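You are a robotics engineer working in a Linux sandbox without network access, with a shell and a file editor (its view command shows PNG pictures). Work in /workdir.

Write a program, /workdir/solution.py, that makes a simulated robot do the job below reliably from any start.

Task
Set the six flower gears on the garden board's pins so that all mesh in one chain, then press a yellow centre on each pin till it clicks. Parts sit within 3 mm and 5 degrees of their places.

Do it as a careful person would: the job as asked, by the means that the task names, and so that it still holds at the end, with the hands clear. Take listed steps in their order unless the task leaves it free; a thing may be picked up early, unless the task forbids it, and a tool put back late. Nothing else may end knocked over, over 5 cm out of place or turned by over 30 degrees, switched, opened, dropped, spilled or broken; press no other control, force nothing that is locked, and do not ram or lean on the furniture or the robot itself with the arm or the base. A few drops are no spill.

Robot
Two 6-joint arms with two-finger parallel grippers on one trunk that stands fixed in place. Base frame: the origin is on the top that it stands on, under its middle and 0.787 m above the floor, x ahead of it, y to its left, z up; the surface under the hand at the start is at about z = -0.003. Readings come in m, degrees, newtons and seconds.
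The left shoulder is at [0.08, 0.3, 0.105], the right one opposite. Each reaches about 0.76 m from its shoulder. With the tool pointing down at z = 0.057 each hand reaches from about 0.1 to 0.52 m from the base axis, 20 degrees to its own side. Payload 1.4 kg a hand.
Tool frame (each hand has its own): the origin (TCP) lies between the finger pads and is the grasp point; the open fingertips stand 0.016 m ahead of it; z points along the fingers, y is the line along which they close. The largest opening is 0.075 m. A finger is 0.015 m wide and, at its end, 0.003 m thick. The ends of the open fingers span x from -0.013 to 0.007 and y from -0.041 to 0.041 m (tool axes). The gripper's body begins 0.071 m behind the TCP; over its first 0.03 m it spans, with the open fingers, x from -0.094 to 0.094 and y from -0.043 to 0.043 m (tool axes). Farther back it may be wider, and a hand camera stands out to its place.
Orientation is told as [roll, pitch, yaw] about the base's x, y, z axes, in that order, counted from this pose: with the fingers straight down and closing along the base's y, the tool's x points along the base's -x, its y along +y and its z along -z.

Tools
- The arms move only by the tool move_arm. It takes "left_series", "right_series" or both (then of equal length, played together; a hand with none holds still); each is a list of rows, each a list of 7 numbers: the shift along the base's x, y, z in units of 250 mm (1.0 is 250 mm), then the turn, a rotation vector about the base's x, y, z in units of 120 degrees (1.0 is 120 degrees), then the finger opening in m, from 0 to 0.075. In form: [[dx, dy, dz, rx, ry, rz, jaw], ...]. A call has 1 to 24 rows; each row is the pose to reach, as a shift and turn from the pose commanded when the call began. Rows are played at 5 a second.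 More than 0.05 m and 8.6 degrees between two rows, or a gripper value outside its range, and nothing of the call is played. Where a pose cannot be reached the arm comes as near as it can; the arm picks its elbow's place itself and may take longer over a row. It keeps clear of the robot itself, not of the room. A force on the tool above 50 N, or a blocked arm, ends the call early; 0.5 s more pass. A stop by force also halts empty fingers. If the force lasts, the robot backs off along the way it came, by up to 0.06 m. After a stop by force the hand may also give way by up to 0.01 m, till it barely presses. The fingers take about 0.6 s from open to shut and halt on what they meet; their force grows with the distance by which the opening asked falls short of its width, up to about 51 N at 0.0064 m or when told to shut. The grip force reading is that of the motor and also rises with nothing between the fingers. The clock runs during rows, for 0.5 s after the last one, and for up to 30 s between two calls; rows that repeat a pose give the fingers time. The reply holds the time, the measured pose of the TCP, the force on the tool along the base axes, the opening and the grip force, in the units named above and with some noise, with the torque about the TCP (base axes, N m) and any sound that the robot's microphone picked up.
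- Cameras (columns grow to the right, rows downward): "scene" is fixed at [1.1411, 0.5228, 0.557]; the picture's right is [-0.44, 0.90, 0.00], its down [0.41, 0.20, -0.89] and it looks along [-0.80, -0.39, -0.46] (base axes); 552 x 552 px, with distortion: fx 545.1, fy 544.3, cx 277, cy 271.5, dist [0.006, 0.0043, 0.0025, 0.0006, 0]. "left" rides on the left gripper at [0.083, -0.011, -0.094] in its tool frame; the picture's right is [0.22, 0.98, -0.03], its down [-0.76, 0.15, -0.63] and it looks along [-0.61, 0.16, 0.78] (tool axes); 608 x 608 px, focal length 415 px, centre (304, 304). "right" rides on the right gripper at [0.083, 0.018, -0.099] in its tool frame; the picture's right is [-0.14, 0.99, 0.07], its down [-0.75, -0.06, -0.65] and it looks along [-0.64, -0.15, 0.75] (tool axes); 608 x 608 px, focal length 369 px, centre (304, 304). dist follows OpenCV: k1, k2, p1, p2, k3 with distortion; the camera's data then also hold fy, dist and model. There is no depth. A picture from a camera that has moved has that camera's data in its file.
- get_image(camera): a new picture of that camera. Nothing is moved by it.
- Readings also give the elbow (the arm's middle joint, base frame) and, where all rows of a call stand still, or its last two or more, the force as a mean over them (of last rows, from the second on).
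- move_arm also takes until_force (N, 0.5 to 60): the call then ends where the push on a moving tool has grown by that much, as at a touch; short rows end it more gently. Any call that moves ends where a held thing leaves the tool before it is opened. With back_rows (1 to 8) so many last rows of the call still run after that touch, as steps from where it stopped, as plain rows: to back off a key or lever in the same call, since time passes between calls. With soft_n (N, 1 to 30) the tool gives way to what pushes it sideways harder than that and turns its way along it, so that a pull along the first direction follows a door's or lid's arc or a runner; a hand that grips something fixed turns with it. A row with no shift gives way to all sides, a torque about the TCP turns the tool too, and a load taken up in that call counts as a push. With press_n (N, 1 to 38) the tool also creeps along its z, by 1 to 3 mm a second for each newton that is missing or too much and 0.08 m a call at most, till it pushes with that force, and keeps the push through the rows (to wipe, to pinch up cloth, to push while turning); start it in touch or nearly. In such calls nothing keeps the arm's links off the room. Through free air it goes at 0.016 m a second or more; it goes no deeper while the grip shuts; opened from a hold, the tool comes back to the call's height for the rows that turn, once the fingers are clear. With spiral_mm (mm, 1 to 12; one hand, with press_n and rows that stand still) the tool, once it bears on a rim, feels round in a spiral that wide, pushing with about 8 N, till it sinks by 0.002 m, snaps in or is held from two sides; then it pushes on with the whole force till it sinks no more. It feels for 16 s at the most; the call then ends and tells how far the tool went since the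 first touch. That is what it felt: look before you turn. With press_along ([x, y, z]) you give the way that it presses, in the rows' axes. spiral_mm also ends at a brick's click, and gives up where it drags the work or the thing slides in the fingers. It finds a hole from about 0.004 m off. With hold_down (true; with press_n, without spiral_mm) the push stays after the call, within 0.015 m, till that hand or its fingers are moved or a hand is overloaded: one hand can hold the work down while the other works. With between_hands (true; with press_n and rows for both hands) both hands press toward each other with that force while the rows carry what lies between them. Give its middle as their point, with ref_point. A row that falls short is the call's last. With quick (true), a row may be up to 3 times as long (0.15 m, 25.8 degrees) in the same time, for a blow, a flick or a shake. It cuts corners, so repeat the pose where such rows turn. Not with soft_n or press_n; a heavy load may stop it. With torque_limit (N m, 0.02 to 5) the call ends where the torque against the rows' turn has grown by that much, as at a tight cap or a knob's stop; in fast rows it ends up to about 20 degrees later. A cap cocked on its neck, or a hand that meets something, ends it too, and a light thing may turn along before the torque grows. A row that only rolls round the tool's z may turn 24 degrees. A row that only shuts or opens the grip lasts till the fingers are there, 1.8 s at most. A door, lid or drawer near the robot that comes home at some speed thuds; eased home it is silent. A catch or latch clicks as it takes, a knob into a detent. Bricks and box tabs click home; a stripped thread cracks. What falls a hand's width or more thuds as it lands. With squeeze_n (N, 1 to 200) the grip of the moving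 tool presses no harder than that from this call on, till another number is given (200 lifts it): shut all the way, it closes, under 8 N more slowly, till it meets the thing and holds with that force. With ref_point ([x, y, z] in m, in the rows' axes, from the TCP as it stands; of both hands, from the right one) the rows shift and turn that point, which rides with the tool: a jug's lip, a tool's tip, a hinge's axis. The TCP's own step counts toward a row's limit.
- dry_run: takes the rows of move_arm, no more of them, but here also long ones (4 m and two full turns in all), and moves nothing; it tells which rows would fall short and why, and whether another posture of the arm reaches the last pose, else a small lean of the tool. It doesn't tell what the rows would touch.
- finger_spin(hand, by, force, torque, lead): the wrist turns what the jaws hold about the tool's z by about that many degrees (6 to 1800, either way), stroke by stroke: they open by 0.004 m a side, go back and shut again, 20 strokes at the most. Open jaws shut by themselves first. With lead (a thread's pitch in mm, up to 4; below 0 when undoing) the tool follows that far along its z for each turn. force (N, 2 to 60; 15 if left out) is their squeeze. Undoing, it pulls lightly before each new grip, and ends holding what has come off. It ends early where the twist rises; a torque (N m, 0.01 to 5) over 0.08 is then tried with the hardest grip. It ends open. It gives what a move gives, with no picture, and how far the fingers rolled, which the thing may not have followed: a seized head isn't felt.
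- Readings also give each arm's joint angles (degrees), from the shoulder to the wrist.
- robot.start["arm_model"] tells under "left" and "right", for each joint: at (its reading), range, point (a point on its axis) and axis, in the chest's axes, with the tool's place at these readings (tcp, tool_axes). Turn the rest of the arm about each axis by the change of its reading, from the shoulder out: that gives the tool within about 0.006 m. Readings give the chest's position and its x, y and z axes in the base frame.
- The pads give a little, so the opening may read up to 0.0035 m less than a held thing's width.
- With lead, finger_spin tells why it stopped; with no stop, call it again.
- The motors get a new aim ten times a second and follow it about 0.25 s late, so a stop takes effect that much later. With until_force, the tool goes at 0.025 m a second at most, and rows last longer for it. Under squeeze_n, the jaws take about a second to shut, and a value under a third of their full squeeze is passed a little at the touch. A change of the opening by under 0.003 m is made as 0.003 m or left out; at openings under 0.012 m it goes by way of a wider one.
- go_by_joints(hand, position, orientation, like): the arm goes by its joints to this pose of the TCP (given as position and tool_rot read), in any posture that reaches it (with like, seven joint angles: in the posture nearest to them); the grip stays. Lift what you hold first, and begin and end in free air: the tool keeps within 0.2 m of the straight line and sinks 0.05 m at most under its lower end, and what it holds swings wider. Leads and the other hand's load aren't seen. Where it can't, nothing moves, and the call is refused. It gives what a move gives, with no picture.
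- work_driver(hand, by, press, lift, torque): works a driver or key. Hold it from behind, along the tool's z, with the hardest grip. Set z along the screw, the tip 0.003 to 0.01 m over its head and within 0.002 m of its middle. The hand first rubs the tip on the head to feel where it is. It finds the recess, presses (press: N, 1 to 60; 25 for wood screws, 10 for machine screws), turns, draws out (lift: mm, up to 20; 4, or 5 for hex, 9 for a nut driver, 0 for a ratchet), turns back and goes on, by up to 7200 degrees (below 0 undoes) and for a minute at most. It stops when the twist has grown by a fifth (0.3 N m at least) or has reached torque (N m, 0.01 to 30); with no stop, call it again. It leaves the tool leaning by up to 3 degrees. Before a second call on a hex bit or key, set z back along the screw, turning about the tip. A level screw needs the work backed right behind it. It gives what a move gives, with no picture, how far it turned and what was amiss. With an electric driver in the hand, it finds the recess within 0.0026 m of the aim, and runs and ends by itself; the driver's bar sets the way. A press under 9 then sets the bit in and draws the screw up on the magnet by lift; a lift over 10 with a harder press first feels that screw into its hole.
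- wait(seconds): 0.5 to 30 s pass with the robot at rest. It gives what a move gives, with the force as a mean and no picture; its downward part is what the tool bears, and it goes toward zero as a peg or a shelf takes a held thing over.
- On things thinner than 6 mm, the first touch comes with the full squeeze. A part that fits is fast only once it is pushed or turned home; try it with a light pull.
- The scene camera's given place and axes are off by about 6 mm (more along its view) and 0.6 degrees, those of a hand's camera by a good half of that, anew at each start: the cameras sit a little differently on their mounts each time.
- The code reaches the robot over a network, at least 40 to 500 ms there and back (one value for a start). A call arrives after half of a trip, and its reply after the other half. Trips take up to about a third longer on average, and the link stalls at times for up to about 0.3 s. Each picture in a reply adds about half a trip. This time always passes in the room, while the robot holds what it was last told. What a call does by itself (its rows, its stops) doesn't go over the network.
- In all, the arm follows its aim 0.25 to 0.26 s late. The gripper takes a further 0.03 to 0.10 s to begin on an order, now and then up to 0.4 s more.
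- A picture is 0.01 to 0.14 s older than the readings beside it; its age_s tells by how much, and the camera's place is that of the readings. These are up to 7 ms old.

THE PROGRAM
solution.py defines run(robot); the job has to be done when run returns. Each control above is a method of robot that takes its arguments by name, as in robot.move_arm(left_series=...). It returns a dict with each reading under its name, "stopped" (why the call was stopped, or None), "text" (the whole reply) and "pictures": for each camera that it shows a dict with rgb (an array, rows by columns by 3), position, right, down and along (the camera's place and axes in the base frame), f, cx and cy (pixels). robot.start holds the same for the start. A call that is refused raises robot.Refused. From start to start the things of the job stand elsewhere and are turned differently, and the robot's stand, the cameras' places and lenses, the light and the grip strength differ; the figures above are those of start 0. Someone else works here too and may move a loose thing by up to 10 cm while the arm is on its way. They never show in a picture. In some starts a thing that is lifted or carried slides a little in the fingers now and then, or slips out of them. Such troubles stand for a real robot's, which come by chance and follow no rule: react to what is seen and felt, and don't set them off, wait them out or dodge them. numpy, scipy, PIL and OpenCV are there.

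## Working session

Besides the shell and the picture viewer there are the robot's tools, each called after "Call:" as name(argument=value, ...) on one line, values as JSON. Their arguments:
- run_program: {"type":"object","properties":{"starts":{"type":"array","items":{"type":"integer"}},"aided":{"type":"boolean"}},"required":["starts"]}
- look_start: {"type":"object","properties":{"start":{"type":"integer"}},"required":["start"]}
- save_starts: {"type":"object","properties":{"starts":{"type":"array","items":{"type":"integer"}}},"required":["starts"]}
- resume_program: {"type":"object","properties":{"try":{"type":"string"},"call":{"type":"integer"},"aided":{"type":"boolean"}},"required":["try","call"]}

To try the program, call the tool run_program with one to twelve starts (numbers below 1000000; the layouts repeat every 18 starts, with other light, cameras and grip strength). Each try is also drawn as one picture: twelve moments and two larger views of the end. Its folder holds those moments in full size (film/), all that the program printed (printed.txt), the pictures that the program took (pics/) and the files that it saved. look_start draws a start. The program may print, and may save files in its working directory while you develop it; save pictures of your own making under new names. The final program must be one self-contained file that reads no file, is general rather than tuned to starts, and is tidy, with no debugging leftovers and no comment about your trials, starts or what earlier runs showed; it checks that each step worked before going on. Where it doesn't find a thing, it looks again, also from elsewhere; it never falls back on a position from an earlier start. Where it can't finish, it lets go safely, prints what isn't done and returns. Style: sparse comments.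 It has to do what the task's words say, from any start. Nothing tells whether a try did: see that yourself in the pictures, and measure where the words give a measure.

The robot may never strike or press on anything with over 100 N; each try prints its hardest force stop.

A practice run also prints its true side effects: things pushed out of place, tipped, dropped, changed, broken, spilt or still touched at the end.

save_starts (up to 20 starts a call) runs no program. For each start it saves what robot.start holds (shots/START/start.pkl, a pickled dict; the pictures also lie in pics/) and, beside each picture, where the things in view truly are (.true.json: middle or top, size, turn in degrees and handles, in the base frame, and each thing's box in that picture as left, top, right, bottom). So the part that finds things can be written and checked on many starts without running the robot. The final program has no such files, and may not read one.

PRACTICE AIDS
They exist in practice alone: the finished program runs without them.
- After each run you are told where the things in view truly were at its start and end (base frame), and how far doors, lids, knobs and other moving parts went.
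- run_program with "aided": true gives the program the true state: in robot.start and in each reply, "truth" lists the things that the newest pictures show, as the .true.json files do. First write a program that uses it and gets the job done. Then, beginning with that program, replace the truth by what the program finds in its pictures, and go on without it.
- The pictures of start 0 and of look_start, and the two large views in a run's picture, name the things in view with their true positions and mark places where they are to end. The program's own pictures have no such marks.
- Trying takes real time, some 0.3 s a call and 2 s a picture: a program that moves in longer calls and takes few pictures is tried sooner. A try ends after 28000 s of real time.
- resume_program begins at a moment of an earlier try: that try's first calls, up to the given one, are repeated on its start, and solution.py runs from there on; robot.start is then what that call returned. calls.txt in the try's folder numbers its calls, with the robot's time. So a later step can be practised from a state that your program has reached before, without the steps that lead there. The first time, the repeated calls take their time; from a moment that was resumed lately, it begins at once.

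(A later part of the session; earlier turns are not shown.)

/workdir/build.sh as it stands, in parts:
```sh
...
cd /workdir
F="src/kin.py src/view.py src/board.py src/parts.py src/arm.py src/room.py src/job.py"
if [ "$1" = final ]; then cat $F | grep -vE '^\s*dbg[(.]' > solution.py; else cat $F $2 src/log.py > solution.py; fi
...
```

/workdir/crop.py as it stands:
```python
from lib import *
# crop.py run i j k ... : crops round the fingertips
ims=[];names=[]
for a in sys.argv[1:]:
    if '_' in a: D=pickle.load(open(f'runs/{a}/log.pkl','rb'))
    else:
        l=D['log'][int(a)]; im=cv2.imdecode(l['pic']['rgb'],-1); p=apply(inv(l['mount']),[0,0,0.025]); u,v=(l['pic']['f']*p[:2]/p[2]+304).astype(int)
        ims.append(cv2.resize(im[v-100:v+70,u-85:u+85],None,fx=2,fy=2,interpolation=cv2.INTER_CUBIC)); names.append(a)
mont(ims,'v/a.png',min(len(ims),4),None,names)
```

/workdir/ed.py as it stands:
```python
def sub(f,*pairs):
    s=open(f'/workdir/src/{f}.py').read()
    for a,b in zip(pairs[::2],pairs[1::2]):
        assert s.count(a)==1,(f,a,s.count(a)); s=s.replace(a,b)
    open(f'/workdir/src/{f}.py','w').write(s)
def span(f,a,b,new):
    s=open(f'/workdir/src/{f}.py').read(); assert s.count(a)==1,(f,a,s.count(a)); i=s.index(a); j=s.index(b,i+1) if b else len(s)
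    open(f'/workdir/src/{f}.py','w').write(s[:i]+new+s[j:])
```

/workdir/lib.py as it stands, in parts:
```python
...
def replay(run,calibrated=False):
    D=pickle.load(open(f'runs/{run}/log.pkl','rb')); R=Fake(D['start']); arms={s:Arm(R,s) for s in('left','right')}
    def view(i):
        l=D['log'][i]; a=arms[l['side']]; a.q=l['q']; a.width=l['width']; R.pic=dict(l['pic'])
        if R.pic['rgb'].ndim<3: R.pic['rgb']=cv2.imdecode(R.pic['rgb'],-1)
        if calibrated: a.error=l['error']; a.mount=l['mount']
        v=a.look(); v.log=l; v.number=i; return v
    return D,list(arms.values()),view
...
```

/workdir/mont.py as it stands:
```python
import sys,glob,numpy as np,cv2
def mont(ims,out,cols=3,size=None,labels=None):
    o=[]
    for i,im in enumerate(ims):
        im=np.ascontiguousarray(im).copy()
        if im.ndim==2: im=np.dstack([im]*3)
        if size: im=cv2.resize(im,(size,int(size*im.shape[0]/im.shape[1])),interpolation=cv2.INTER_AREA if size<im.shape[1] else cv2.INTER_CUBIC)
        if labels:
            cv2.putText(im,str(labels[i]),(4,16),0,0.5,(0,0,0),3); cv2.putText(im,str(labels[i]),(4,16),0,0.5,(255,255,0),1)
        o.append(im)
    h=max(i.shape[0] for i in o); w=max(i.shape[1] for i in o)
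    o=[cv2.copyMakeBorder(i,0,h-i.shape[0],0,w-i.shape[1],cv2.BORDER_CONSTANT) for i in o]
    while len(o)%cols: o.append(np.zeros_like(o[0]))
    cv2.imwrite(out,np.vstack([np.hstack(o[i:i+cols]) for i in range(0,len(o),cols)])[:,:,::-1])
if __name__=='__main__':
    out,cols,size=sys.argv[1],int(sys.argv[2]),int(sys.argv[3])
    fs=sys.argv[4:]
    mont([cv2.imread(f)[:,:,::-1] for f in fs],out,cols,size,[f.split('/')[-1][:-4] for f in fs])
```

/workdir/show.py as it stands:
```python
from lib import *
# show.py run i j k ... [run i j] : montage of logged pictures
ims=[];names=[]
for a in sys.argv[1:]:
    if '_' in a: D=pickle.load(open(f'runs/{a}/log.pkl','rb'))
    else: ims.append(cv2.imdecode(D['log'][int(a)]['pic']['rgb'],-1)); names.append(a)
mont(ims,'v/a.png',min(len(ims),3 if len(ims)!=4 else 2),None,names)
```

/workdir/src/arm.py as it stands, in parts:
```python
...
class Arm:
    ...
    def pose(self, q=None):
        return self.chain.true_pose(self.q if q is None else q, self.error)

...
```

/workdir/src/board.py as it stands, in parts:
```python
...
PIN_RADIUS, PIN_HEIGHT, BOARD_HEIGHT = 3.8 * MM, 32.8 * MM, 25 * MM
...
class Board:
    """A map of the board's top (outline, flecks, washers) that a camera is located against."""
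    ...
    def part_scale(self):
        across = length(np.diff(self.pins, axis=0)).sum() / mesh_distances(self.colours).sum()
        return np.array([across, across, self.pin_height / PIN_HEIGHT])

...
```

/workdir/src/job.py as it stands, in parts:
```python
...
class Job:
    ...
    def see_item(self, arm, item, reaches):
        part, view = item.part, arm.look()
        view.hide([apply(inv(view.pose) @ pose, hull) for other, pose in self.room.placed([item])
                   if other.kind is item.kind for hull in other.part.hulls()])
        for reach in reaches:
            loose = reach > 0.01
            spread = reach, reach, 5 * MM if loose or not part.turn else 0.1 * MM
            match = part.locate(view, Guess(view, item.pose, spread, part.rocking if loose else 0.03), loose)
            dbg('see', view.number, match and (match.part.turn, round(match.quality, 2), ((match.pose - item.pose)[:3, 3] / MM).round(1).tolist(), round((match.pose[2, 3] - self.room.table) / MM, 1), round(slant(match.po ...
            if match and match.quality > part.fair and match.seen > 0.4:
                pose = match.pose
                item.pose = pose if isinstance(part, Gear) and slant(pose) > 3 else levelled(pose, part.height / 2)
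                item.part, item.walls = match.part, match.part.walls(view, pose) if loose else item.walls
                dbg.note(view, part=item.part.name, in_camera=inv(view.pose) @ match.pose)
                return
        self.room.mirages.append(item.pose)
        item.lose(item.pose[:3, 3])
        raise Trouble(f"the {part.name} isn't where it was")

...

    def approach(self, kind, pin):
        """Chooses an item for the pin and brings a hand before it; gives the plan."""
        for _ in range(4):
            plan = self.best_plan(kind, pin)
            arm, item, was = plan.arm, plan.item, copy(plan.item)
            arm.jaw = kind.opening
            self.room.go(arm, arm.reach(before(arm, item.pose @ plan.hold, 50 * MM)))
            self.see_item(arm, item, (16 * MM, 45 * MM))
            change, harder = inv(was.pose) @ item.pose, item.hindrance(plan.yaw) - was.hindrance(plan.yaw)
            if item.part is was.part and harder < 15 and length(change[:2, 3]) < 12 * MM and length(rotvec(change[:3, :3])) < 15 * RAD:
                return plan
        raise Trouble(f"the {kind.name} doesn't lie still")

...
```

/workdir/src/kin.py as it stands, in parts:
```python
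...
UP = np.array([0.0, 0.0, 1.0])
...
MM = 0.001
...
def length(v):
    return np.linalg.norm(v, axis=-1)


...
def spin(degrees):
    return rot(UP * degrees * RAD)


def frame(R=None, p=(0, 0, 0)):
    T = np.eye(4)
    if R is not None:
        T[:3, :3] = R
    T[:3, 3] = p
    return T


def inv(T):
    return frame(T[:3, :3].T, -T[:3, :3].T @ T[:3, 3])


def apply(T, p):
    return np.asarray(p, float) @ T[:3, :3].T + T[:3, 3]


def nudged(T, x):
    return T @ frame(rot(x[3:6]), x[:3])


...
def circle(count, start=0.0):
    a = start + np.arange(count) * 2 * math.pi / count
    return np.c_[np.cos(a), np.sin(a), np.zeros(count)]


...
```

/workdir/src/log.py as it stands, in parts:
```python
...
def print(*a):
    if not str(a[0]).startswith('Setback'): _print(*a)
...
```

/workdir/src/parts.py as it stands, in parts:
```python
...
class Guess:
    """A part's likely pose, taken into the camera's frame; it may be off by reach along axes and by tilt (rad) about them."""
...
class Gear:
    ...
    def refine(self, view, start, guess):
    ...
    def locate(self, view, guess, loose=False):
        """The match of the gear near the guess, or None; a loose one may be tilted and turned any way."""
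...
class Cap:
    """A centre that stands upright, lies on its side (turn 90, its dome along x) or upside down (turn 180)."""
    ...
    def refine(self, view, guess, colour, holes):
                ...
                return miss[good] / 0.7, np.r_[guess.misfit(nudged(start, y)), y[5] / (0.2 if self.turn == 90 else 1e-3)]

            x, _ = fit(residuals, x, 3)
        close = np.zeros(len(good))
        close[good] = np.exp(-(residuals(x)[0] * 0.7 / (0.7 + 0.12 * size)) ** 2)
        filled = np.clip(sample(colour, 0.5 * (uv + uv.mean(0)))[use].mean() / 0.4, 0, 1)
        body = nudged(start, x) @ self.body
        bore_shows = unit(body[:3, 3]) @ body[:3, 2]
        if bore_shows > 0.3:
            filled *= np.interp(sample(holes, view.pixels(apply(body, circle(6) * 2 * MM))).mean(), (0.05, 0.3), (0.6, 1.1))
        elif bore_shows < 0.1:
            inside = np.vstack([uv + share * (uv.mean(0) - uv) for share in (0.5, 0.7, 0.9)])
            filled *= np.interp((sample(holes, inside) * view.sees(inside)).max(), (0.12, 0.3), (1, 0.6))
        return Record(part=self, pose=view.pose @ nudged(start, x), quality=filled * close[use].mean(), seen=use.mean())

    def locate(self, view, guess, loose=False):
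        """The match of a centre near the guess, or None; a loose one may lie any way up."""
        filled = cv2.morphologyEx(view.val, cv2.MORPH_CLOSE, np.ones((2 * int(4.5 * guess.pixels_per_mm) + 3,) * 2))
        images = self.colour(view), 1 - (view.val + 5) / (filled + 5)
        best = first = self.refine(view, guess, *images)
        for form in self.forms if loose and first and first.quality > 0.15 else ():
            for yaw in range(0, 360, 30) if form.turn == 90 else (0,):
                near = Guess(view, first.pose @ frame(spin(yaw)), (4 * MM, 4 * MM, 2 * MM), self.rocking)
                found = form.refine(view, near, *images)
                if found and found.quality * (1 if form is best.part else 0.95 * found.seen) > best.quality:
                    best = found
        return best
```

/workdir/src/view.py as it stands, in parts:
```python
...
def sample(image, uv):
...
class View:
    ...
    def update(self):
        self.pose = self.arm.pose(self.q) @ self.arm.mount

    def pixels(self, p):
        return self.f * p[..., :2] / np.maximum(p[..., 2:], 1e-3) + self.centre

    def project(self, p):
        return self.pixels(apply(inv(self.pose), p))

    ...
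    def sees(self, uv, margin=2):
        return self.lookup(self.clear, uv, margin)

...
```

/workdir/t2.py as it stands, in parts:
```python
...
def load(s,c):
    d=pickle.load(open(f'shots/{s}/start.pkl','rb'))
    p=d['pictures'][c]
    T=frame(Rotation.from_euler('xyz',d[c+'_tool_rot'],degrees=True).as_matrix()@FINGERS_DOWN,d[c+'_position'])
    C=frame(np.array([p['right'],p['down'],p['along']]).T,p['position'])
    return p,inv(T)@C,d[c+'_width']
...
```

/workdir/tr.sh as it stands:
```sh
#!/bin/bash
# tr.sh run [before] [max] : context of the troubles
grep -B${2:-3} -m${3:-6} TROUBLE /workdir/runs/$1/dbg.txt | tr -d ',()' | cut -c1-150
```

View /workdir/runs/023_start104/film.png

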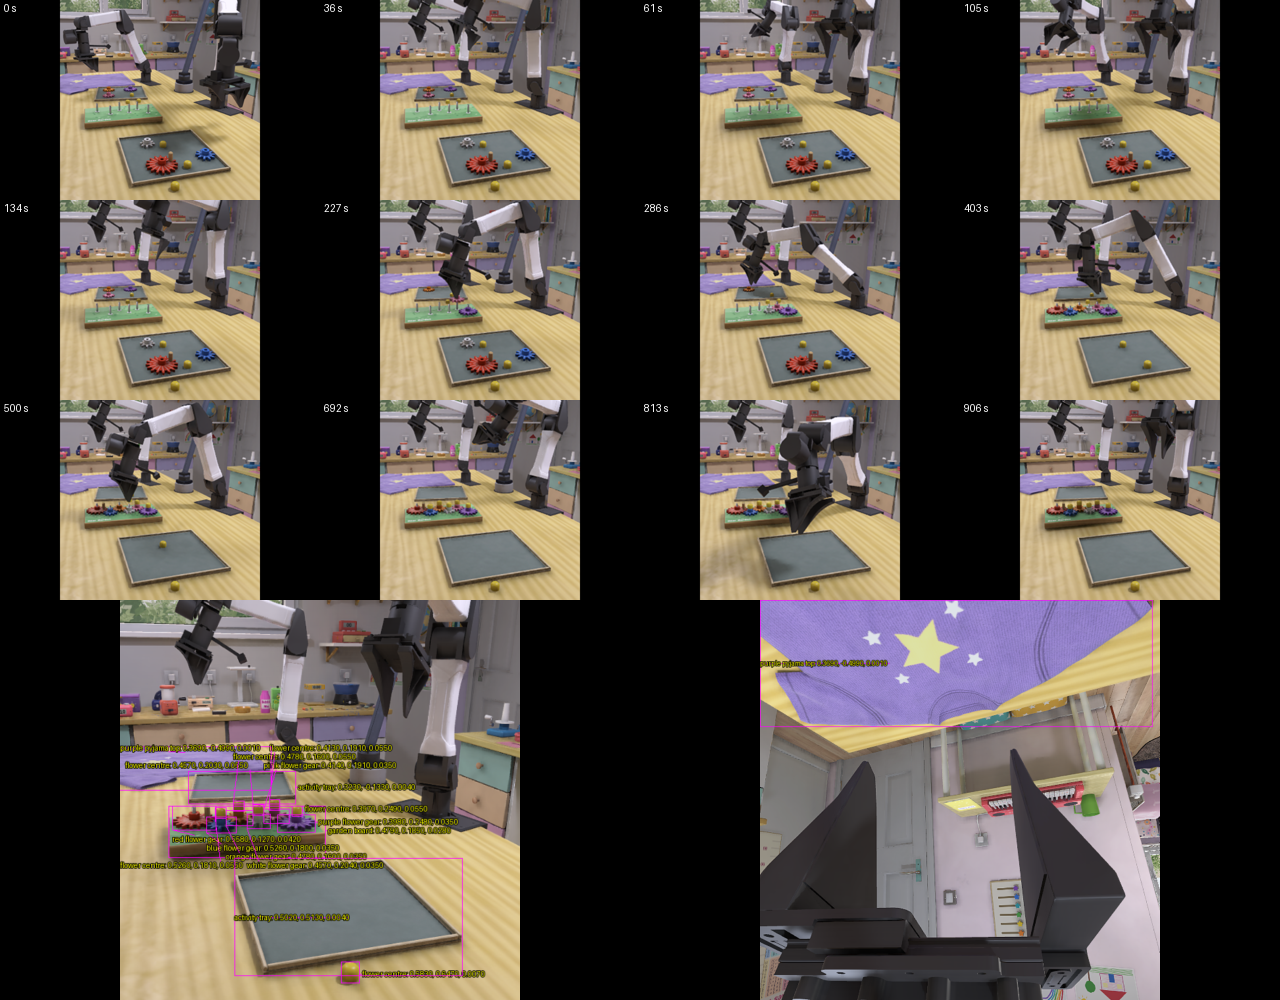

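```bash
cd /workdir && for s in 104 109; do ./tr.sh 023_start$s 2 8 | grep see | cut -c1-70; done; for s in 100 105 106 107 110; do echo $s; ./tr.sh 023_start$s 2 2 | grep see; done; sed -n '/^223/,/^225/p' runs/023_start104/dbg.txt
```

```text
315 616 see 116 90 0.54 [-6.0 -4.1 -0.6] 0.3 0.4 [np.int64340]
315 616 see 116 90 0.54 [-6.0 -4.1 -0.6] 0.2 0.4 [np.int64340]
323 636 see 119 90 0.51 [-7.3 -3.1 0.8] -0.1 0.3 [np.int64340]
323 636 see 119 90 0.5 [-7.4 -3.1 0.9] -0.1 0.3 [np.int64340]
331 656 see 122 0 0.51 [2.3 -2.2 0.2] 0.7 0.7 [np.int64340]
331 656 see 122 0 0.51 [2.3 -2.2 0.2] 0.7 0.7 [np.int64340]
365 729 see 137 0 0.52 [-1.9 -0.1 4.8] 0.5 0.7 [np.int64340]
365 729 see 137 0 0.52 [-1.9 -0.1 4.8] 0.5 0.7 [np.int64340]
399 802 see 152 0 0.55 [-1.5 0.6 5.8] 0.2 0.9 []
401 806 see 153 0 0.46 [4.7 2.1 -0.4] -0.2 2.8 []
435 878 see 168 90 0.56 [-2.4 -3.0 1.9] -1.6 0.5 [np.int64340]
443 899 see 171 0 0.48 [2.2 -2.8 2.8] 2.9 0.4 [np.int64340]
443 899 see 171 0 0.49 [2.2 -2.8 2.8] 2.9 0.4 [np.int64340]
286 483 see 108 0 0.95 [-0.5 -2.0 7.7] 7.0 0.4 []
288 485 see 109 0 0.52 [0.5 -0.2 0.2] 7.1 0.9 []
376 645 see 140 0 0.95 [-2.8 2.5 4.4] 7.0 0.3 []
378 648 see 141 0 0.5 [0.5 -0.4 -0.2] 6.8 0.7 []
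386 669 see 144 0 0.92 [-0.3 -3.4 2.3] 6.7 0.2 []
388 672 see 145 0 0.51 [0.1 0.5 0.2] 7.0 1.4 []
396 693 see 148 0 0.94 [-0.2 -3.3 2.5] 7.0 0.3 []
398 696 see 149 0 0.53 [-0.2 1.0 0.4] 7.5 0.4 []
406 716 see 152 0 0.95 [-0.2 -3.7 2.6] 6.7 0.3 []
408 719 see 153 0 0.51 [0.3 -0.2 0.4] 7.1 1.1 []
100
120 217 see 49 0 0.09 [-19.7 -15.3 1.5] 7.3 19.6 []
120 217 see 49 0 0.13 [29.5 17.5 7.5] 13.4 7.6 []
105
117 204 see 47 0 0.0 [-0.0 -0.0 0.0] -1.3 0.8 []
117 204 see 47 0 0.22 [8.5 57.2 -8.3] -9.7 14.8 []
336 554 see 122 0 0.98 [1.3 -2.8 6.9] 9.4 0.1 []
106
224 397 see 86 0 0.53 [1.6 -0.4 2.8] -0.7 0.4 [np.int64195 np.int64355]
224 397 see 86 0 0.53 [1.6 -0.4 2.8] -0.7 0.4 [np.int64195 np.int64355]
107
212 362 see 84 None
212 362 see 84 None
110
182 306 see 70 0 0.07 [-10.7 -11.9 -1.0] 1.2 6.3 []
182 306 see 70 0 0.11 [-41.8 3.0 1.7] 3.9 2.5 []
223 434 plan yellow centre 0 ('left', 40, 0, 4) 64 2 
225 439 see 88 (90, (0.56), [-6.0, -2.7, 0.6], (0.4), 0.5, [np.int64(340)])
```

```bash
cd /workdir && python crop.py 023_start104 116 122 153 171 023_start109 108 109 023_start106 86 023_start107 84
```

```text
(no output)
```

View /workdir/v/a.png

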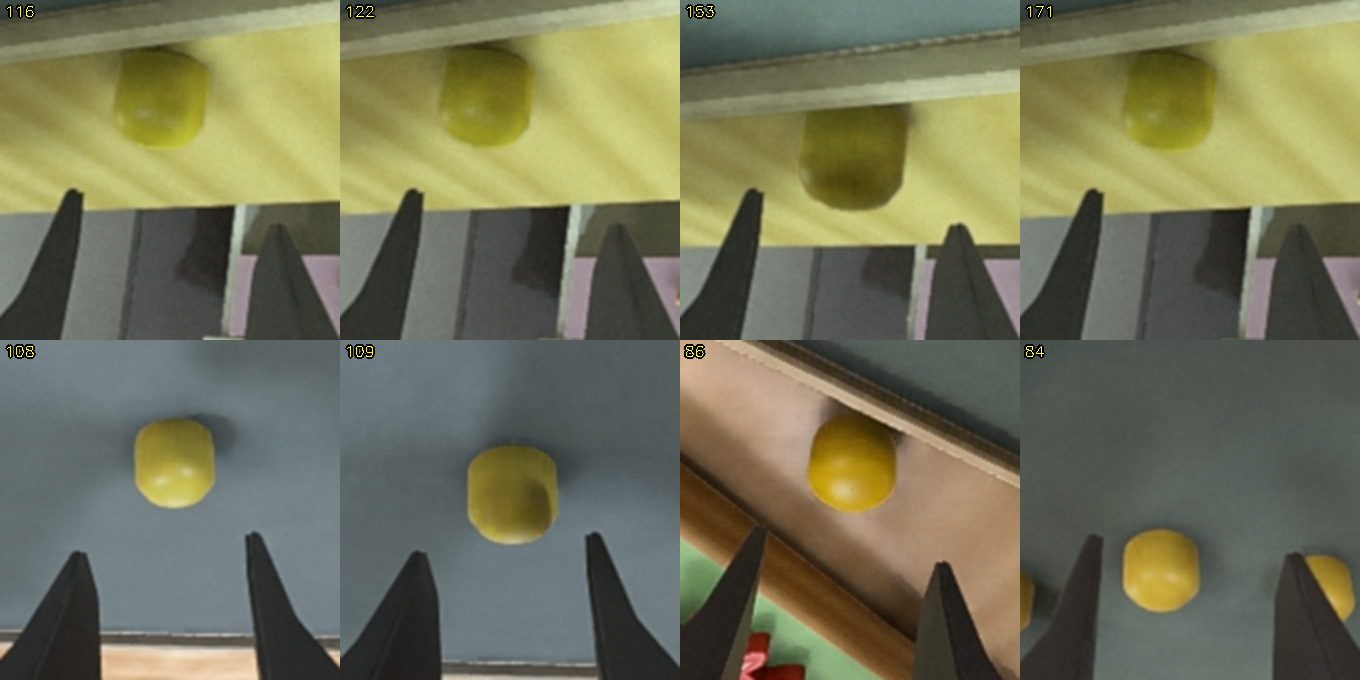

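```bash
cd /workdir && cat t43.py t44.py; ls -la turnset.pkl; df -h /workdir | tail -1; du -sh runs
```

```text
from lib import *
# set of views of loose centres with true tilt
S=[]
for r in sys.argv[1:]:
    D,arms,view=replay(r,True); b=Board(frame(),1); vars(b).update(D['board']); sc=b.part_scale()
    pins=apply(b.pose,b.pins); n=[i for i,l in enumerate(D['log']) if 'see_item' in l['tag']][0]
    tb=[t for t in D['start']['truth'] if t['name']=='garden board'][0]; off=np.r_[b.pose[:2,3]-tb['centre'][:2],b.pose[2,3]-BOARD_HEIGHT*sc[2]-tb['foot_top_z'][0]]
    for i,l in enumerate(D['log']):
        if i<n or l['held']: continue
        v=None
        for t in l['truth'] or []:
            if t['name']!='flower centre': continue
            p=np.r_[t['centre'][:2],t['foot_top_z'][0]]+off
            if length(pins[:,:2]-p[:2]).min()<0.008: continue
            v=v or view(i); d=length(v.pose[:3,3]-p)
            if d<0.5 and v.sees(v.project(p),25) and (t['tilt']>20 or np.random.rand()<0.15):
                S.append(dict(r=r,i=i,p=p,tilt=t['tilt'],yaw=t['yaw'],d=d,scale=sc,pic=l['pic'],pose=v.pose,clear=np.packbits(v.clear),size=t['size']))
pickle.dump(S,open('turnset.pkl','wb')); print(len(S),np.unique([s['tilt'] for s in S],return_counts=True))
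from lib import *
S=pickle.load(open('turnset.pkl','rb'))
def mk(s):
    v=View(dict(s['pic'],rgb=cv2.imdecode(s['pic']['rgb'],-1))); v.clear=np.unpackbits(s['clear'])[:v.clear.size].reshape(v.clear.shape)>0; v.pose=s['pose']; return v
def crop(v,s,m):
    c=v.project(s['p']+UP*.008); h=int(v.f[0]*0.024/s['d']); k=64/h
    im=cv2.resize(cv2.getRectSubPix(v.rgb,(2*h,2*h),tuple(map(float,c))),(128,128),interpolation=cv2.INTER_CUBIC)
    if m:
        uv=m.part.edges(v,inv(v.pose)@m.pose)[1]
        for p in (uv-c)*k+63.5: cv2.circle(im,tuple(np.round(p).astype(int)),1,(0,0,255),-1)
    return im
if __name__=='__main__':
    C={}; bad=[]; t0=time.time()
    for s in S:
        v=mk(s); cap=Cap(s['scale']); m=cap.locate(v,Guess(v,frame(None,s['p']),(.012,.012,.004),.01),True)
        true=90*round(s['tilt']/90); key=(s['d']>0.24,true,m.part.turn if m and m.quality>.55 else None); C.setdefault(key,[]).append(m.quality if m else 0)
        if key[2]!=true: bad.append((s['d'],crop(v,s,m),'%d>%s %.2f'%(s['tilt'],key[2],m.quality if m else 0)))
    for k in sorted(C,key=str): print(bool(k[0]),k[1:],len(C[k]),np.percentile(C[k],[10,50,90]))
    print(time.time()-t0); bad.sort(key=lambda b:b[0]); bad=bad[:24]+bad[24::max(1,len(bad)//24)][:24]
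    mont([b[1] for b in bad],'v/a.png',8,None,[b[2] for b in bad])
-rw-r--r-- 1 agent agent 67815809 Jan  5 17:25 turnset.pkl
/dev/vda        252G   11G   71G  14% /
7.8G	runs
```

```bash
cd /workdir && cat > t51.py <<'EOF'
from lib import *
# per view of a loose centre: raw features of each form
src=open('src/parts.py').read()
a=src.index("        if bore_shows > 0.3:"); b=src.index("        return Record(part=self, pose=view.pose @ nudged(start, x), quality=filled")
src=src[:a]+'''        inside = np.vstack([uv + share * (uv.mean(0) - uv) for share in (0.5, 0.7, 0.9)])
        c=view.pixels(apply(body, circle(6) * 2 * MM)); ring=view.pixels(apply(body, circle(12) * 7.5 * MM))
        FE.append((self.turn,filled*close[use].mean(),use.mean(),bore_shows,sample(holes,c).mean(),(sample(holes, inside) * view.sees(inside)).max(),1-(sample(view.val,c).mean()+5)/(np.sort(sample(view.val,ring))[2]+5),size))
'''+src[b:]
exec(src); FE=[]; S=[]
for r in sys.argv[2:]:
    r=os.path.basename(r)
    D,arms,view=replay(r,True); b=Board(frame(),1); vars(b).update(D['board']); sc=b.part_scale(); cap=Cap(sc)
    pins=apply(b.pose,b.pins); n=[i for i,l in enumerate(D['log']) if 'see_item' in l['tag']][0]
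    tb=[t for t in D['start']['truth'] if t['name']=='garden board'][0]; off=np.r_[b.pose[:2,3]-tb['centre'][:2],b.pose[2,3]-BOARD_HEIGHT*sc[2]-tb['foot_top_z'][0]]
    for i,l in enumerate(D['log']):
        if i<n or l['held']: continue
        v=None
        for t in l['truth'] or []:
            if t['name']!='flower centre': continue
            p=np.r_[t['centre'][:2],t['centre'][2]-(0.0105 if 45<t['tilt']<135 else 0.0085)]+off
            if length(pins[:,:2]-p[:2]).min()<0.008: continue
            v=v or view(i); d=length(v.pose[:3,3]-p); aim='see_item' in l['tag'] and length(apply(l['mount']@inv(v.pose),p)[:2])<0.025
            if d<0.5 and v.sees(v.project(p),25) and (aim or np.random.rand()<(0.5 if t['tilt']>20 else 0.04)):
                FE.clear(); cap.locate(v,Guess(v,frame(None,p),(.012,.012,.004),.01),True)
                S.append(dict(r=r,i=i,p=p,tilt=t['tilt'],d=d,aim=aim,first='approach' in l['tag'],F=np.array(FE),uv=v.project(p+UP*.008)))
pickle.dump(S,open(sys.argv[1],'wb')); print(len(S))
EOF
time (python t51.py v/f1.pkl runs/021* runs/023_start10[0-5] & python t51.py v/f2.pkl runs/022* runs/023_start10[6-9] runs/023_start11*; wait)
```

```text
201
366
real	0m58.867s
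user	1m31.472s
sys	0m1.489s
```

```bash
cd /workdir && cat > t52.py <<'EOF'
from lib import *
S=sum([pickle.load(open(f'v/f{k}.pkl','rb')) for k in (1,2)],[]); S=[s for s in S if len(s['F'])>1]
P=lambda x:np.percentile(x,[0,5,50,95,100]).round(2) if len(x) else ''
for near in (1,0):
  for true in (0,90,180):
    Z=[s for s in S if (s['d']<0.24)==near and 90*round(s['tilt']/90)==true]; print('near',near,'true',true,len(Z))
    for form in (0,90,180):
        B=np.array([max(s['F'][s['F'][:,0]==form],key=lambda f:f[1]) for s in Z if (s['F'][:,0]==form).any()]); sh=B[:,3]>0.3
        print('   form',form,'q',P(B[:,1]),'maxhole',P(B[:,5]),'bore',P(B[sh,4]),'ring',P(B[sh,6]))
EOF
python t52.py
```

```text
near 1 true 0 305
   form 0 q [0.59 0.72 0.89 0.94 0.98] maxhole [0.   0.   0.04 0.25 0.36] bore  ring 
   form 90 q [0.37 0.55 0.71 0.85 0.92] maxhole [0.   0.   0.04 0.24 0.35] bore [0.   0.   0.   0.04 0.09] ring [-0.58 -0.52 -0.28 -0.15 -0.12]
   form 180 q [0.27 0.56 0.82 0.96 0.97] maxhole [0.   0.   0.04 0.24 0.38] bore [0.   0.   0.   0.09 0.17] ring [-0.87 -0.51 -0.17 -0.01  0.04]
near 1 true 90 24
   form 0 q [0.34 0.35 0.44 0.74 0.76] maxhole [0.   0.   0.02 0.17 0.19] bore  ring 
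   form 90 q [0.51 0.57 0.75 0.89 0.92] maxhole [0.   0.   0.02 0.16 0.17] bore [0. 0. 0. 0. 0.] ring [-0.23 -0.23 -0.23 -0.23 -0.23]
   form 180 q [0.32 0.33 0.42 0.65 0.7 ] maxhole [0.   0.   0.02 0.15 0.17] bore [0.   0.   0.   0.02 0.02] ring [-0.76 -0.36 -0.27 -0.08 -0.07]
near 1 true 180 116
   form 0 q [0.47 0.55 0.86 0.95 0.98] maxhole [0.1  0.62 0.8  0.85 0.87] bore  ring 
   form 90 q [0.42 0.45 0.6  0.81 0.86] maxhole [0.23 0.62 0.8  0.85 0.86] bore [0.   0.   0.01 0.04 0.05] ring [-0.94 -0.67 -0.3  -0.01 -0.01]
   form 180 q [0.49 0.59 0.88 0.96 0.98] maxhole [0.11 0.62 0.8  0.85 0.87] bore [0.47 0.51 0.64 0.78 0.83] ring [0.44 0.49 0.61 0.77 0.83]
near 0 true 0 20
   form 0 q [0.53 0.53 0.84 0.94 0.95] maxhole [0.   0.   0.01 0.34 0.6 ] bore  ring 
   form 90 q [0.37 0.41 0.67 0.87 0.89] maxhole [0.   0.   0.01 0.14 0.48] bore [0.   0.   0.01 0.08 0.09] ring [-0.34 -0.34 -0.3  -0.24 -0.23]
   form 180 q [0.35 0.46 0.7  0.89 0.91] maxhole [0.   0.   0.02 0.31 0.45] bore [0. 0. 0. 0. 0.] ring [-0.35 -0.31 -0.09 -0.02 -0.01]
near 0 true 90 35
   form 0 q [0.32 0.37 0.49 0.65 0.68] maxhole [0.   0.   0.01 0.48 0.55] bore  ring 
   form 90 q [0.53 0.58 0.73 0.92 0.97] maxhole [0.   0.   0.01 0.37 0.51] bore [0.   0.02 0.43 0.5  0.52] ring [-0.26 -0.23  0.06  0.08  0.08]
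   form 180 q [0.24 0.35 0.51 0.63 0.64] maxhole [0.   0.   0.01 0.48 0.54] bore [0.   0.   0.   0.01 0.57] ring [-1.64 -0.56 -0.15 -0.04 -0.03]
near 0 true 180 67
   form 0 q [0.3  0.48 0.75 0.96 0.98] maxhole [0.01 0.47 0.68 0.82 0.83] bore  ring 
   form 90 q [0.34 0.57 0.68 0.92 0.93] maxhole [0.01 0.47 0.68 0.82 0.83] bore [0.   0.   0.01 0.04 0.06] ring [-0.52 -0.49 -0.26 -0.03 -0.01]
   form 180 q [0.28 0.47 0.78 0.95 0.96] maxhole [0.01 0.47 0.68 0.82 0.83] bore [0.   0.43 0.6  0.75 0.78] ring [-2.12  0.44  0.6   0.75  0.78]
```

```bash
cd /workdir && cat >> t52.py <<'EOF'
def decide(F,neg,pos,k):
    best=None
    for turn,q,seen,sh,bore,mx,ring,size in F:
        if sh>0.3: q*=np.interp(bore,pos,(0.6,1.1))
        elif sh<0.1: q*=np.interp(mx,neg,(1,0.6))
        if best is None or q*(1 if turn==best[0] else k*seen)>best[1]: best=turn,q
    return best
print()
for cfg in [((.12,.3),(.05,.3),.95),((.35,.5),(.15,.4),.95),((.35,.5),(.15,.4),.9),((.35,.5),(.15,.4),.85),((.35,.5),(.15,.4),.8)]:
    C={}
    for s in S:
        t,q=decide(s['F'],*cfg); true=90*round(s['tilt']/90); key=(int(s['d']<.24),true,int(t) if q>.55 else None)
        if key[2]!=true: C[key]=C.get(key,0)+1
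    print(cfg,C)
EOF
python t52.py | tail -5
```

```text
((0.12, 0.3), (0.05, 0.3), 0.95) {(0, 180, 90): 7, (0, 90, None): 3, (1, 90, None): 2, (0, 0, None): 3, (1, 0, None): 15, (1, 0, 90): 6, (1, 180, None): 2, (0, 180, None): 4, (1, 90, 0): 1, (1, 0, 180): 1, (0, 180, 0): 1, (0, 90, 0): 1}
((0.35, 0.5), (0.15, 0.4), 0.95) {(0, 180, 90): 7, (0, 90, None): 3, (0, 0, None): 3, (1, 0, 90): 2, (1, 180, None): 2, (0, 180, None): 3, (1, 90, 0): 1, (0, 180, 0): 2, (0, 90, 0): 1, (1, 90, None): 1}
((0.35, 0.5), (0.15, 0.4), 0.9) {(0, 180, 90): 9, (0, 90, None): 6, (1, 90, None): 2, (0, 0, None): 3, (1, 180, None): 2, (0, 180, None): 3, (1, 90, 0): 1, (0, 180, 0): 2, (0, 90, 0): 1}
((0.35, 0.5), (0.15, 0.4), 0.85) {(0, 180, 90): 10, (0, 90, None): 7, (1, 90, None): 2, (0, 0, None): 3, (1, 180, None): 2, (0, 180, None): 4, (1, 90, 0): 2, (0, 180, 0): 2, (0, 90, 0): 1}
((0.35, 0.5), (0.15, 0.4), 0.8) {(0, 180, 90): 13, (0, 90, None): 8, (1, 90, None): 2, (1, 180, None): 2, (0, 90, 0): 2, (0, 0, None): 3, (0, 180, None): 6, (1, 90, 0): 3, (0, 180, 0): 2}
```

```bash
cd /workdir && cat > e7.py <<'EOF'
from ed import *
sub('parts','(0.05, 0.3), (0.6, 1.1)','(0.15, 0.4), (0.6, 1.1)','(0.12, 0.3), (1, 0.6)','(0.35, 0.5), (1, 0.6)')
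span('parts','        best = first = self.refine(view, guess, *images)',None,'''        first = self.refine(view, guess, *images)
        if not (loose and first and first.quality > 0.15):
            return first
        others = [form.refine(view, Guess(view, first.pose @ frame(spin(yaw)), (4 * MM, 4 * MM, 2 * MM), self.rocking), *images)
                  for form in self.forms for yaw in (range(0, 360, 30) if form.turn == 90 else (0,))]
        return max(filter(None, [first] + others), key=lambda m: m.quality * (1 if m.part is self else 0.9 * m.seen))
''')
sub('job','match.quality > part.fair and match.seen > 0.4','match.quality > part.fair - 0.1 * (reach < 0.02) and match.seen > 0.4')
EOF
python e7.py; f(){ awk -v a=$2 -v b=$3 '$1>=a && $1<=b' runs/$1/dbg.txt | tr -d "(),'" | sed 's/np.int64//g;s/yellow centre/cap/' | cut -c1-150; }; declare -f f > fn.sh; f 023_start101 209 252 | grep -vE 'board|grip|OFF'; echo; f 023_start105 322 340
```

```text
212 358 SEATED 84 [0.3 0.5 0.1] -0.2 0.2
212 358 plan cap 0 right 0 60 7 19 2 
215 369 see 85 0 0.91 [-1.3 0.5 4.7] 6.5 0.0 [185]
217 372 see 86 0 0.88 [0.3 -0.4 -0.2] 6.3 0.8 [185]
218 374 down [2.5 1.5 5.4]
219 375 down [2.3 0.8 5.3]
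220 376 TROUBLE something beside the cap is in the fingers way
221 378 plan cap 0 right 0 0 4 19 2 
223 382 see 87 0 0.96 [-2.1 -0.6 7.1] 6.6 0.4 []
225 385 see 88 0 0.89 [0.2 0.6 -0.1] 6.5 0.4 []
226 387 down [1.1 -0.4 4.2]
228 389 width 20.3 21.419 [-0.3 -0.3 -1.0]
237 403 press 10 None [0.8 0.3 9.8]
238 404 press 18 None [1.4 0.4 18.2]
239 406 press 26 snap [-0.4 -0.2 24.2]
242 412 plan cap 0 right 5 -60 11 52 2 
244 417 see 93 0 0.79 [0.2 -2.8 0.0] 6.3 0.1 [185]
246 420 see 94 0 0.74 [0.1 0.2 0.1] 6.4 0.4 [185]
247 422 down [0.2 0.3 5.8]
248 423 down [0.2 0.3 5.5]
249 424 TROUBLE something beside the cap is in the fingers way
250 425 plan cap 0 right 5 15 11 83 2 
252 430 see 95 0 0.94 [-0.4 3.0 0.1] 6.5 0.2 [185]

322 514 plan cap 0 left 0 0 10 10 2 
324 518 see 119 90 0.82 [-0.4 0.5 -3.5] 1.6 0.4 [440]
324 518 plan cap 90 right -25 76 6 95 2 DETOUR 75 [0.345 -0.103 0.004]
328 530 see 120 0 0.97 [0.7 -2.5 8.1] 9.7 0.4 []
328 530 plan cap 0 left 0 0 15 10 2 
332 542 see 121 90 0.83 [-1.1 2.9 -7.1] 2.6 0.4 [445]
332 542 plan cap 90 right -25 80 7 77 2 DETOUR 75 [0.345 -0.103 0.004]
336 554 see 122 0 0.98 [1.3 -2.8 6.9] 9.4 0.1 []
336 554 TROUBLE the cap doesnt lie still
337 556 plan cap 0 left 0 0 14 10 2 
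```

```bash
cd /workdir && . ./fn.sh; f 023_start108 71 104 | grep -v found; f 023_start108 329 340; echo; f 023_start109 252 280;  f 023_start109 309 318
```

```text
73 110 calibrate 20 0.513
73 110 calibrate 20 0.502
73 110 pins purple pink white orange blue red 0.136 52 0.936 [0.934 0.934 0.968]
73 110 clutter [[0.32 -0.84 0.14 0.01 0.0] [0.46 -0.84 0.12 0.01 0.01] [0.78 -0.34 0.2 0.1 0.06] [0.79 -0.13 0.22 0.05 0.06] [0.76 0.01 0.2 0.06 0.09]
73 110 plan purple gear 0 right 35 -30 12 44 2 
76 148 see 32 0 0.76 [0.8 2.1 6.1] 5.8 0.0 []
78 151 see 33 0 0.71 [0.1 -1.0 -0.2] 5.6 0.1 []
80 154 width 18.0 20.453 [1.4 -0.3 0.3]
82 156 grip 34 0.63 [-0.8 0.1 -0.5] 0.06 0.2 18.0
82 156 grip 34 0.64 [-0.8 0.0 -0.5] 0.05 0.2 18.0
84 162 grip 35 0.68 [-0.0 -0.0 0.1] 0.05 0.1 18.0
84 162 board 10 11 [0.11 0.12 0.22] [-0.1 -1.3 1.0] 0.2 []
84 162 OFF [-4.5 -1.1 46.9] -1.0 0.2 [1.1 1.9 0.7]
86 164 grip 36 0.66 [-0.0 -0.0 0.0] 0.05 0.0 18.0
86 164 board 8 9 [0.1 0.12 0.18] [-1.3 0.9 1.1] 0.3 []
86 164 OFF [-0.3 2.2 35.4] -0.0 0.2 [0.6 0.2 0.0]
88 167 grip 37 0.67 [0.0 -0.0 -0.1] 0.04 0.0 18.0
88 167 board 8 9 [0.09 0.12 0.17] [-0.4 -0.6 0.9] 0.3 []
88 167 OFF [0.0 2.3 35.1] 0.1 0.2 [-2.3 -2.6 -0.6]
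90 169 grip 38 0.66 [0.1 0.0 -0.1] 0.06 0.0 18.0
90 169 board 10 11 [0.09 0.11 0.17] [0.2 -0.4 1.0] 0.2 []
90 169 OFF [-1.0 -2.6 36.5] -0.1 0.1 [1.5 1.5 0.4]
92 171 grip 39 0.68 [-0.2 -0.0 0.2] 0.03 0.1 18.0
92 171 board 8 9 [0.09 0.11 0.18] [0.3 -0.6 0.7] 0.4 []
92 171 OFF [4.6 -6.6 32.7] -0.1 2.4 [1.2 0.1 5.1]
94 177 grip 40 0.69 [0.1 0.0 -0.2] 0.06 0.1 18.0
94 177 board 9 10 [0.09 0.11 0.17] [-0.5 0.4 0.7] 0.3 []
94 177 OFF [6.6 -7.5 33.0] 0.0 3.1 [-1.5 -1.7 1.3]
94 177 TROUBLE the purple gear missed its pin
98 180 grip 41 0.69 [0.1 -0.0 -0.1] 0.06 0.0 18.0
98 180 board 9 10 [0.11 0.17 0.24] [-0.6 -1.0 1.0] 0.3 []
98 180 OFF [-2.2 -1.3 49.0] -0.0 0.8 [-2.1 -1.1 -0.1]
100 183 grip 42 0.67 [0.1 0.0 -0.1] 0.06 0.1 18.0
100 183 board 8 9 [0.1 0.12 0.18] [-0.9 -0.1 0.9] 0.2 []
100 183 OFF [-0.7 1.0 36.8] -0.2 0.0 [1.5 0.1 1.3]
102 185 grip 43 0.65 [-0.1 0.0 0.1] 0.07 0.1 18.0
102 185 grip 43 0.65 [-0.1 0.0 0.2] 0.08 0.1 18.0
102 185 board 6 6 [0.08 0.1 0.13] [-0.1 0.4 0.8] 0.2 []
102 185 OFF [-0.3 0.5 18.0] -0.1 0.1 [0.8 0.7 0.3]
104 187 grip 44 0.64 [-0.1 0.0 0.1] 0.09 0.3 18.0
104 187 grip 44 0.67 [-0.1 0.0 0.1] 0.09 0.3 18.0
104 187 board 6 6 [0.08 0.09 0.11] [-0.3 -0.2 1.0] 0.3 []
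104 187 OFF [0.5 0.0 0.3] -0.1 0.3 [0.1 -1.6 1.3]
331 548 TROUBLE no hand can bring the cap to its pin
337 562 found cap [0.82 0 0.36 0]
337 562 plan cap 0 left 10 0 -1 47 0 
339 569 see 122 0 0.87 [-1.5 2.5 5.6] 0.7 0.6 []

252 426 see 96 0 0.93 [0.9 1.3 4.8] 6.3 0.1 []
254 429 see 97 0 0.95 [-0.6 -1.5 -0.3] 6.1 0.7 []
255 431 down [-1.0 0.6 1.6]
257 433 width 17.4 19.408 [-0.3 -0.6 -1.8]
259 435 grip 98 0.82 [-0.2 -0.1 -0.2] -0.1 0.0 17.4
261 440 grip 99 0.32 [0.2 0.0 0.2] -0.1 0.0 17.4
261 440 grip 99 0.32 [0.2 0.0 0.2] -0.1 0.0 17.4
261 440 board 8 8 [0.07 0.06 0.07] [0.5 0.5 -0.8] 0.2 [[0.3 0.1 0.1] -0.0 [-0.4 0.2 0.2] 0.0]
261 440 OFF [-2.4 1.1 26.3] 0.3 0.4 [-1.5 1.8 -0.4]
263 443 grip 100 0.32 [0.0 0.6 0.0] 0.49 0.0 17.4
263 443 grip 100 0.33 [-0.0 0.6 0.0] 0.49 0.0 17.4
263 443 board 7 7 [0.07 0.06 0.06] [-0.8 -1.4 -0.8] 0.2 [[0.3 0.1 0.1] -0.1 [-0.5 0.3 0.4] -0.0]
263 443 OFF [0.3 -1.7 15.4] -0.3 0.1 [0.3 1.2 0.2]
265 446 grip 101 0.33 [-0.2 0.4 -0.1] 0.28 0.0 17.4
265 446 grip 101 0.33 [-0.2 0.4 -0.1] 0.31 0.0 17.4
265 446 board 7 7 [0.06 0.06 0.06] [0.1 -0.7 -0.4] 0.2 [[0.3 0.1 0.2] 0.1 [-0.5 0.3 0.4] 0.0]
265 446 OFF [-0.6 -1.8 11.8] -0.2 0.5 [1.0 -0.2 0.7]
267 448 grip 102 0.31 [-0.0 0.1 -0.0] -0.02 0.0 17.4
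267 448 grip 102 0.32 [-0.1 0.1 0.0] -0.02 0.0 17.4
267 448 board 8 9 [0.06 0.06 0.07] [0.3 -0.3 -0.5] 0.2 [[-0.0 0.2 0.5] 0.0 [-0.4 0.3 0.4] 0.0]
267 448 OFF [1.0 1.4 16.2] 0.2 0.2 [1.3 -0.4 0.0]
269 451 grip 103 0.32 [-0.2 -0.1 -0.1] -0.22 0.0 17.4
269 451 grip 103 0.32 [-0.2 -0.1 -0.1] -0.21 0.0 17.4
269 451 board 8 8 [0.06 0.05 0.06] [-0.0 0.1 -1.4] 0.2 [[-0.1 0.2 0.5] 0.1 [-0.5 0.3 0.4] -0.1]
269 451 OFF [1.2 1.4 12.3] 0.2 1.3 [1.7 -0.6 7.6]
271 457 grip 104 0.31 [-0.1 -0.0 -0.1] -0.11 0.0 17.4
271 457 grip 104 0.31 [-0.2 0.0 -0.1] -0.1 0.0 17.4
271 457 board 6 6 [0.11 0.07 0.09] [-0.1 -0.7 -1.2] 0.2 [[-0.1 0.2 0.5] -0.2 [-0.4 0.3 0.3] 0.0]
271 457 OFF [1.9 1.5 12.3] 0.3 1.6 [0.8 -0.5 5.7]
271 457 TROUBLE the cap missed its pin
275 460 grip 105 0.41 [0.1 -0.0 0.1] -0.12 0.0 17.4
275 460 grip 105 0.41 [0.1 -0.0 0.1] -0.11 0.0 17.4
275 460 board 7 7 [0.11 0.07 0.1] [0.0 -0.3 -0.7] 0.2 [[0.1 0.1 0.3] -0.1 [-0.4 0.2 0.2] -0.0]
275 460 OFF [-0.7 0.6 27.8] 0.1 0.6 [-1.7 0.9 -0.5]
277 463 grip 106 0.34 [-0.2 0.1 -0.1] -0.03 0.0 17.4
277 463 grip 106 0.35 [-0.2 0.1 -0.1] -0.04 0.0 17.4
277 463 board 8 8 [0.06 0.06 0.06] [-0.0 -0.2 -0.3] 0.2 [[-0.0 0.2 0.5] 0.2 [-0.4 0.3 0.4] 0.0]
277 463 OFF [-0.1 -0.5 14.9] -0.1 0.0 [2.4 -1.0 0.9]
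279 466 grip 107 0.28 [0.2 -0.5 0.2] -0.64 0.0 17.4
279 466 grip 107 0.35 [0.2 -0.5 0.1] -0.61 0.0 17.4
279 466 board 6 6 [0.12 0.07 0.09] [-0.5 -0.8 -0.9] 0.2 [[-0.3 0.2 0.7] -0.3 [-0.4 0.3 0.3] -0.0]
279 466 OFF [-0.6 -0.5 2.5] -0.1 0.1 [2.0 -1.0 4.1]
280 468 press 10 snap [0.1 -0.5 8.6]
311 524 TROUBLE no hand can bring the cap to its pin
317 537 found cap [0.67 0 0.41 0]
317 537 plan cap 0 left 5 0 4 24 2 
```

```bash
cd /workdir && . ./fn.sh; grep -h clutter runs/023_start10[89]/dbg.txt | tr -d ','; grep -h "plan y" runs/023_start109/dbg.txt | tr -d "(),'"; python show.py 023_start108 120 122 023_start109 114 115 023_start101 86 96
```

```text
73 110 clutter [[0.32 -0.84 0.14 0.01 0.0] [0.46 -0.84 0.12 0.01 0.01] [0.78 -0.34 0.2 0.1 0.06] [0.79 -0.13 0.22 0.05 0.06] [0.76 0.01 0.2 0.06 0.09] [0.16 0.14 0.12 0.01 0.01] [0.79 0.35 0.22 0.12 0.05] [0.26 0.58 0.14 0.04 0.03] [0.83 0.62 0.12 0.02 0.02] [0.2 0.69 0.11 0.02 0.04] [0.82 0.71 0.22 0.02 0.02] [0.73 0.79 0.19 0.06 0.12] [-0.0 0.81 0.08 0.02 0.03] [0.53 0.83 0.22 0.01 0.02] [0.03 0.84 0.11 0.0 0.0]]
73 113 clutter [[0.53 -0.82 0.19 0.03 0.06] [0.65 -0.82 0.16 0.03 0.04] [0.81 -0.5 0.15 0.06 0.04] [0.8 -0.14 0.22 0.15 0.04] [-0.04 -0.03 0.13 0.0 0.01] [-0.05 0.03 0.16 0.0 0.0] [0.81 0.05 0.2 0.02 0.04] [0.2 0.17 0.1 0.03 0.01] [0.73 0.74 0.2 0.12 0.08] [0.6 0.67 0.22 0.01 0.01] [0.56 0.77 0.22 0.08 0.04] [0.41 0.72 0.12 0.03 0.01] [0.47 0.73 0.22 0.0 0.01] [0.2 0.75 0.16 0.01 0.0] [0.49 0.81 0.23 0.04 0.01] [0.21 0.82 0.13 0.02 0.04] [0.31 0.84 0.11 0.0 0.0]]
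211 352 plan yellow centre 0 left 30 0 5 51 2 
230 388 plan yellow centre 0 left 20 -15 10 33 2 
250 421 plan yellow centre 0 left 15 0 6 28 2 
283 473 plan yellow centre 0 right 30 0 4 49 2 
289 487 plan yellow centre 0 left 10 0 8 20 2 
317 537 plan yellow centre 0 left 5 0 4 24 2 
373 630 plan yellow centre 0 right 25 0 7 45 2 
384 661 plan yellow centre 0 right 25 0 9 42 2 
394 684 plan yellow centre 0 right 25 0 9 42 2 
404 708 plan yellow centre 0 right 25 0 9 42 2 
414 732 plan yellow centre 0 right 25 0 9 42 2 
```

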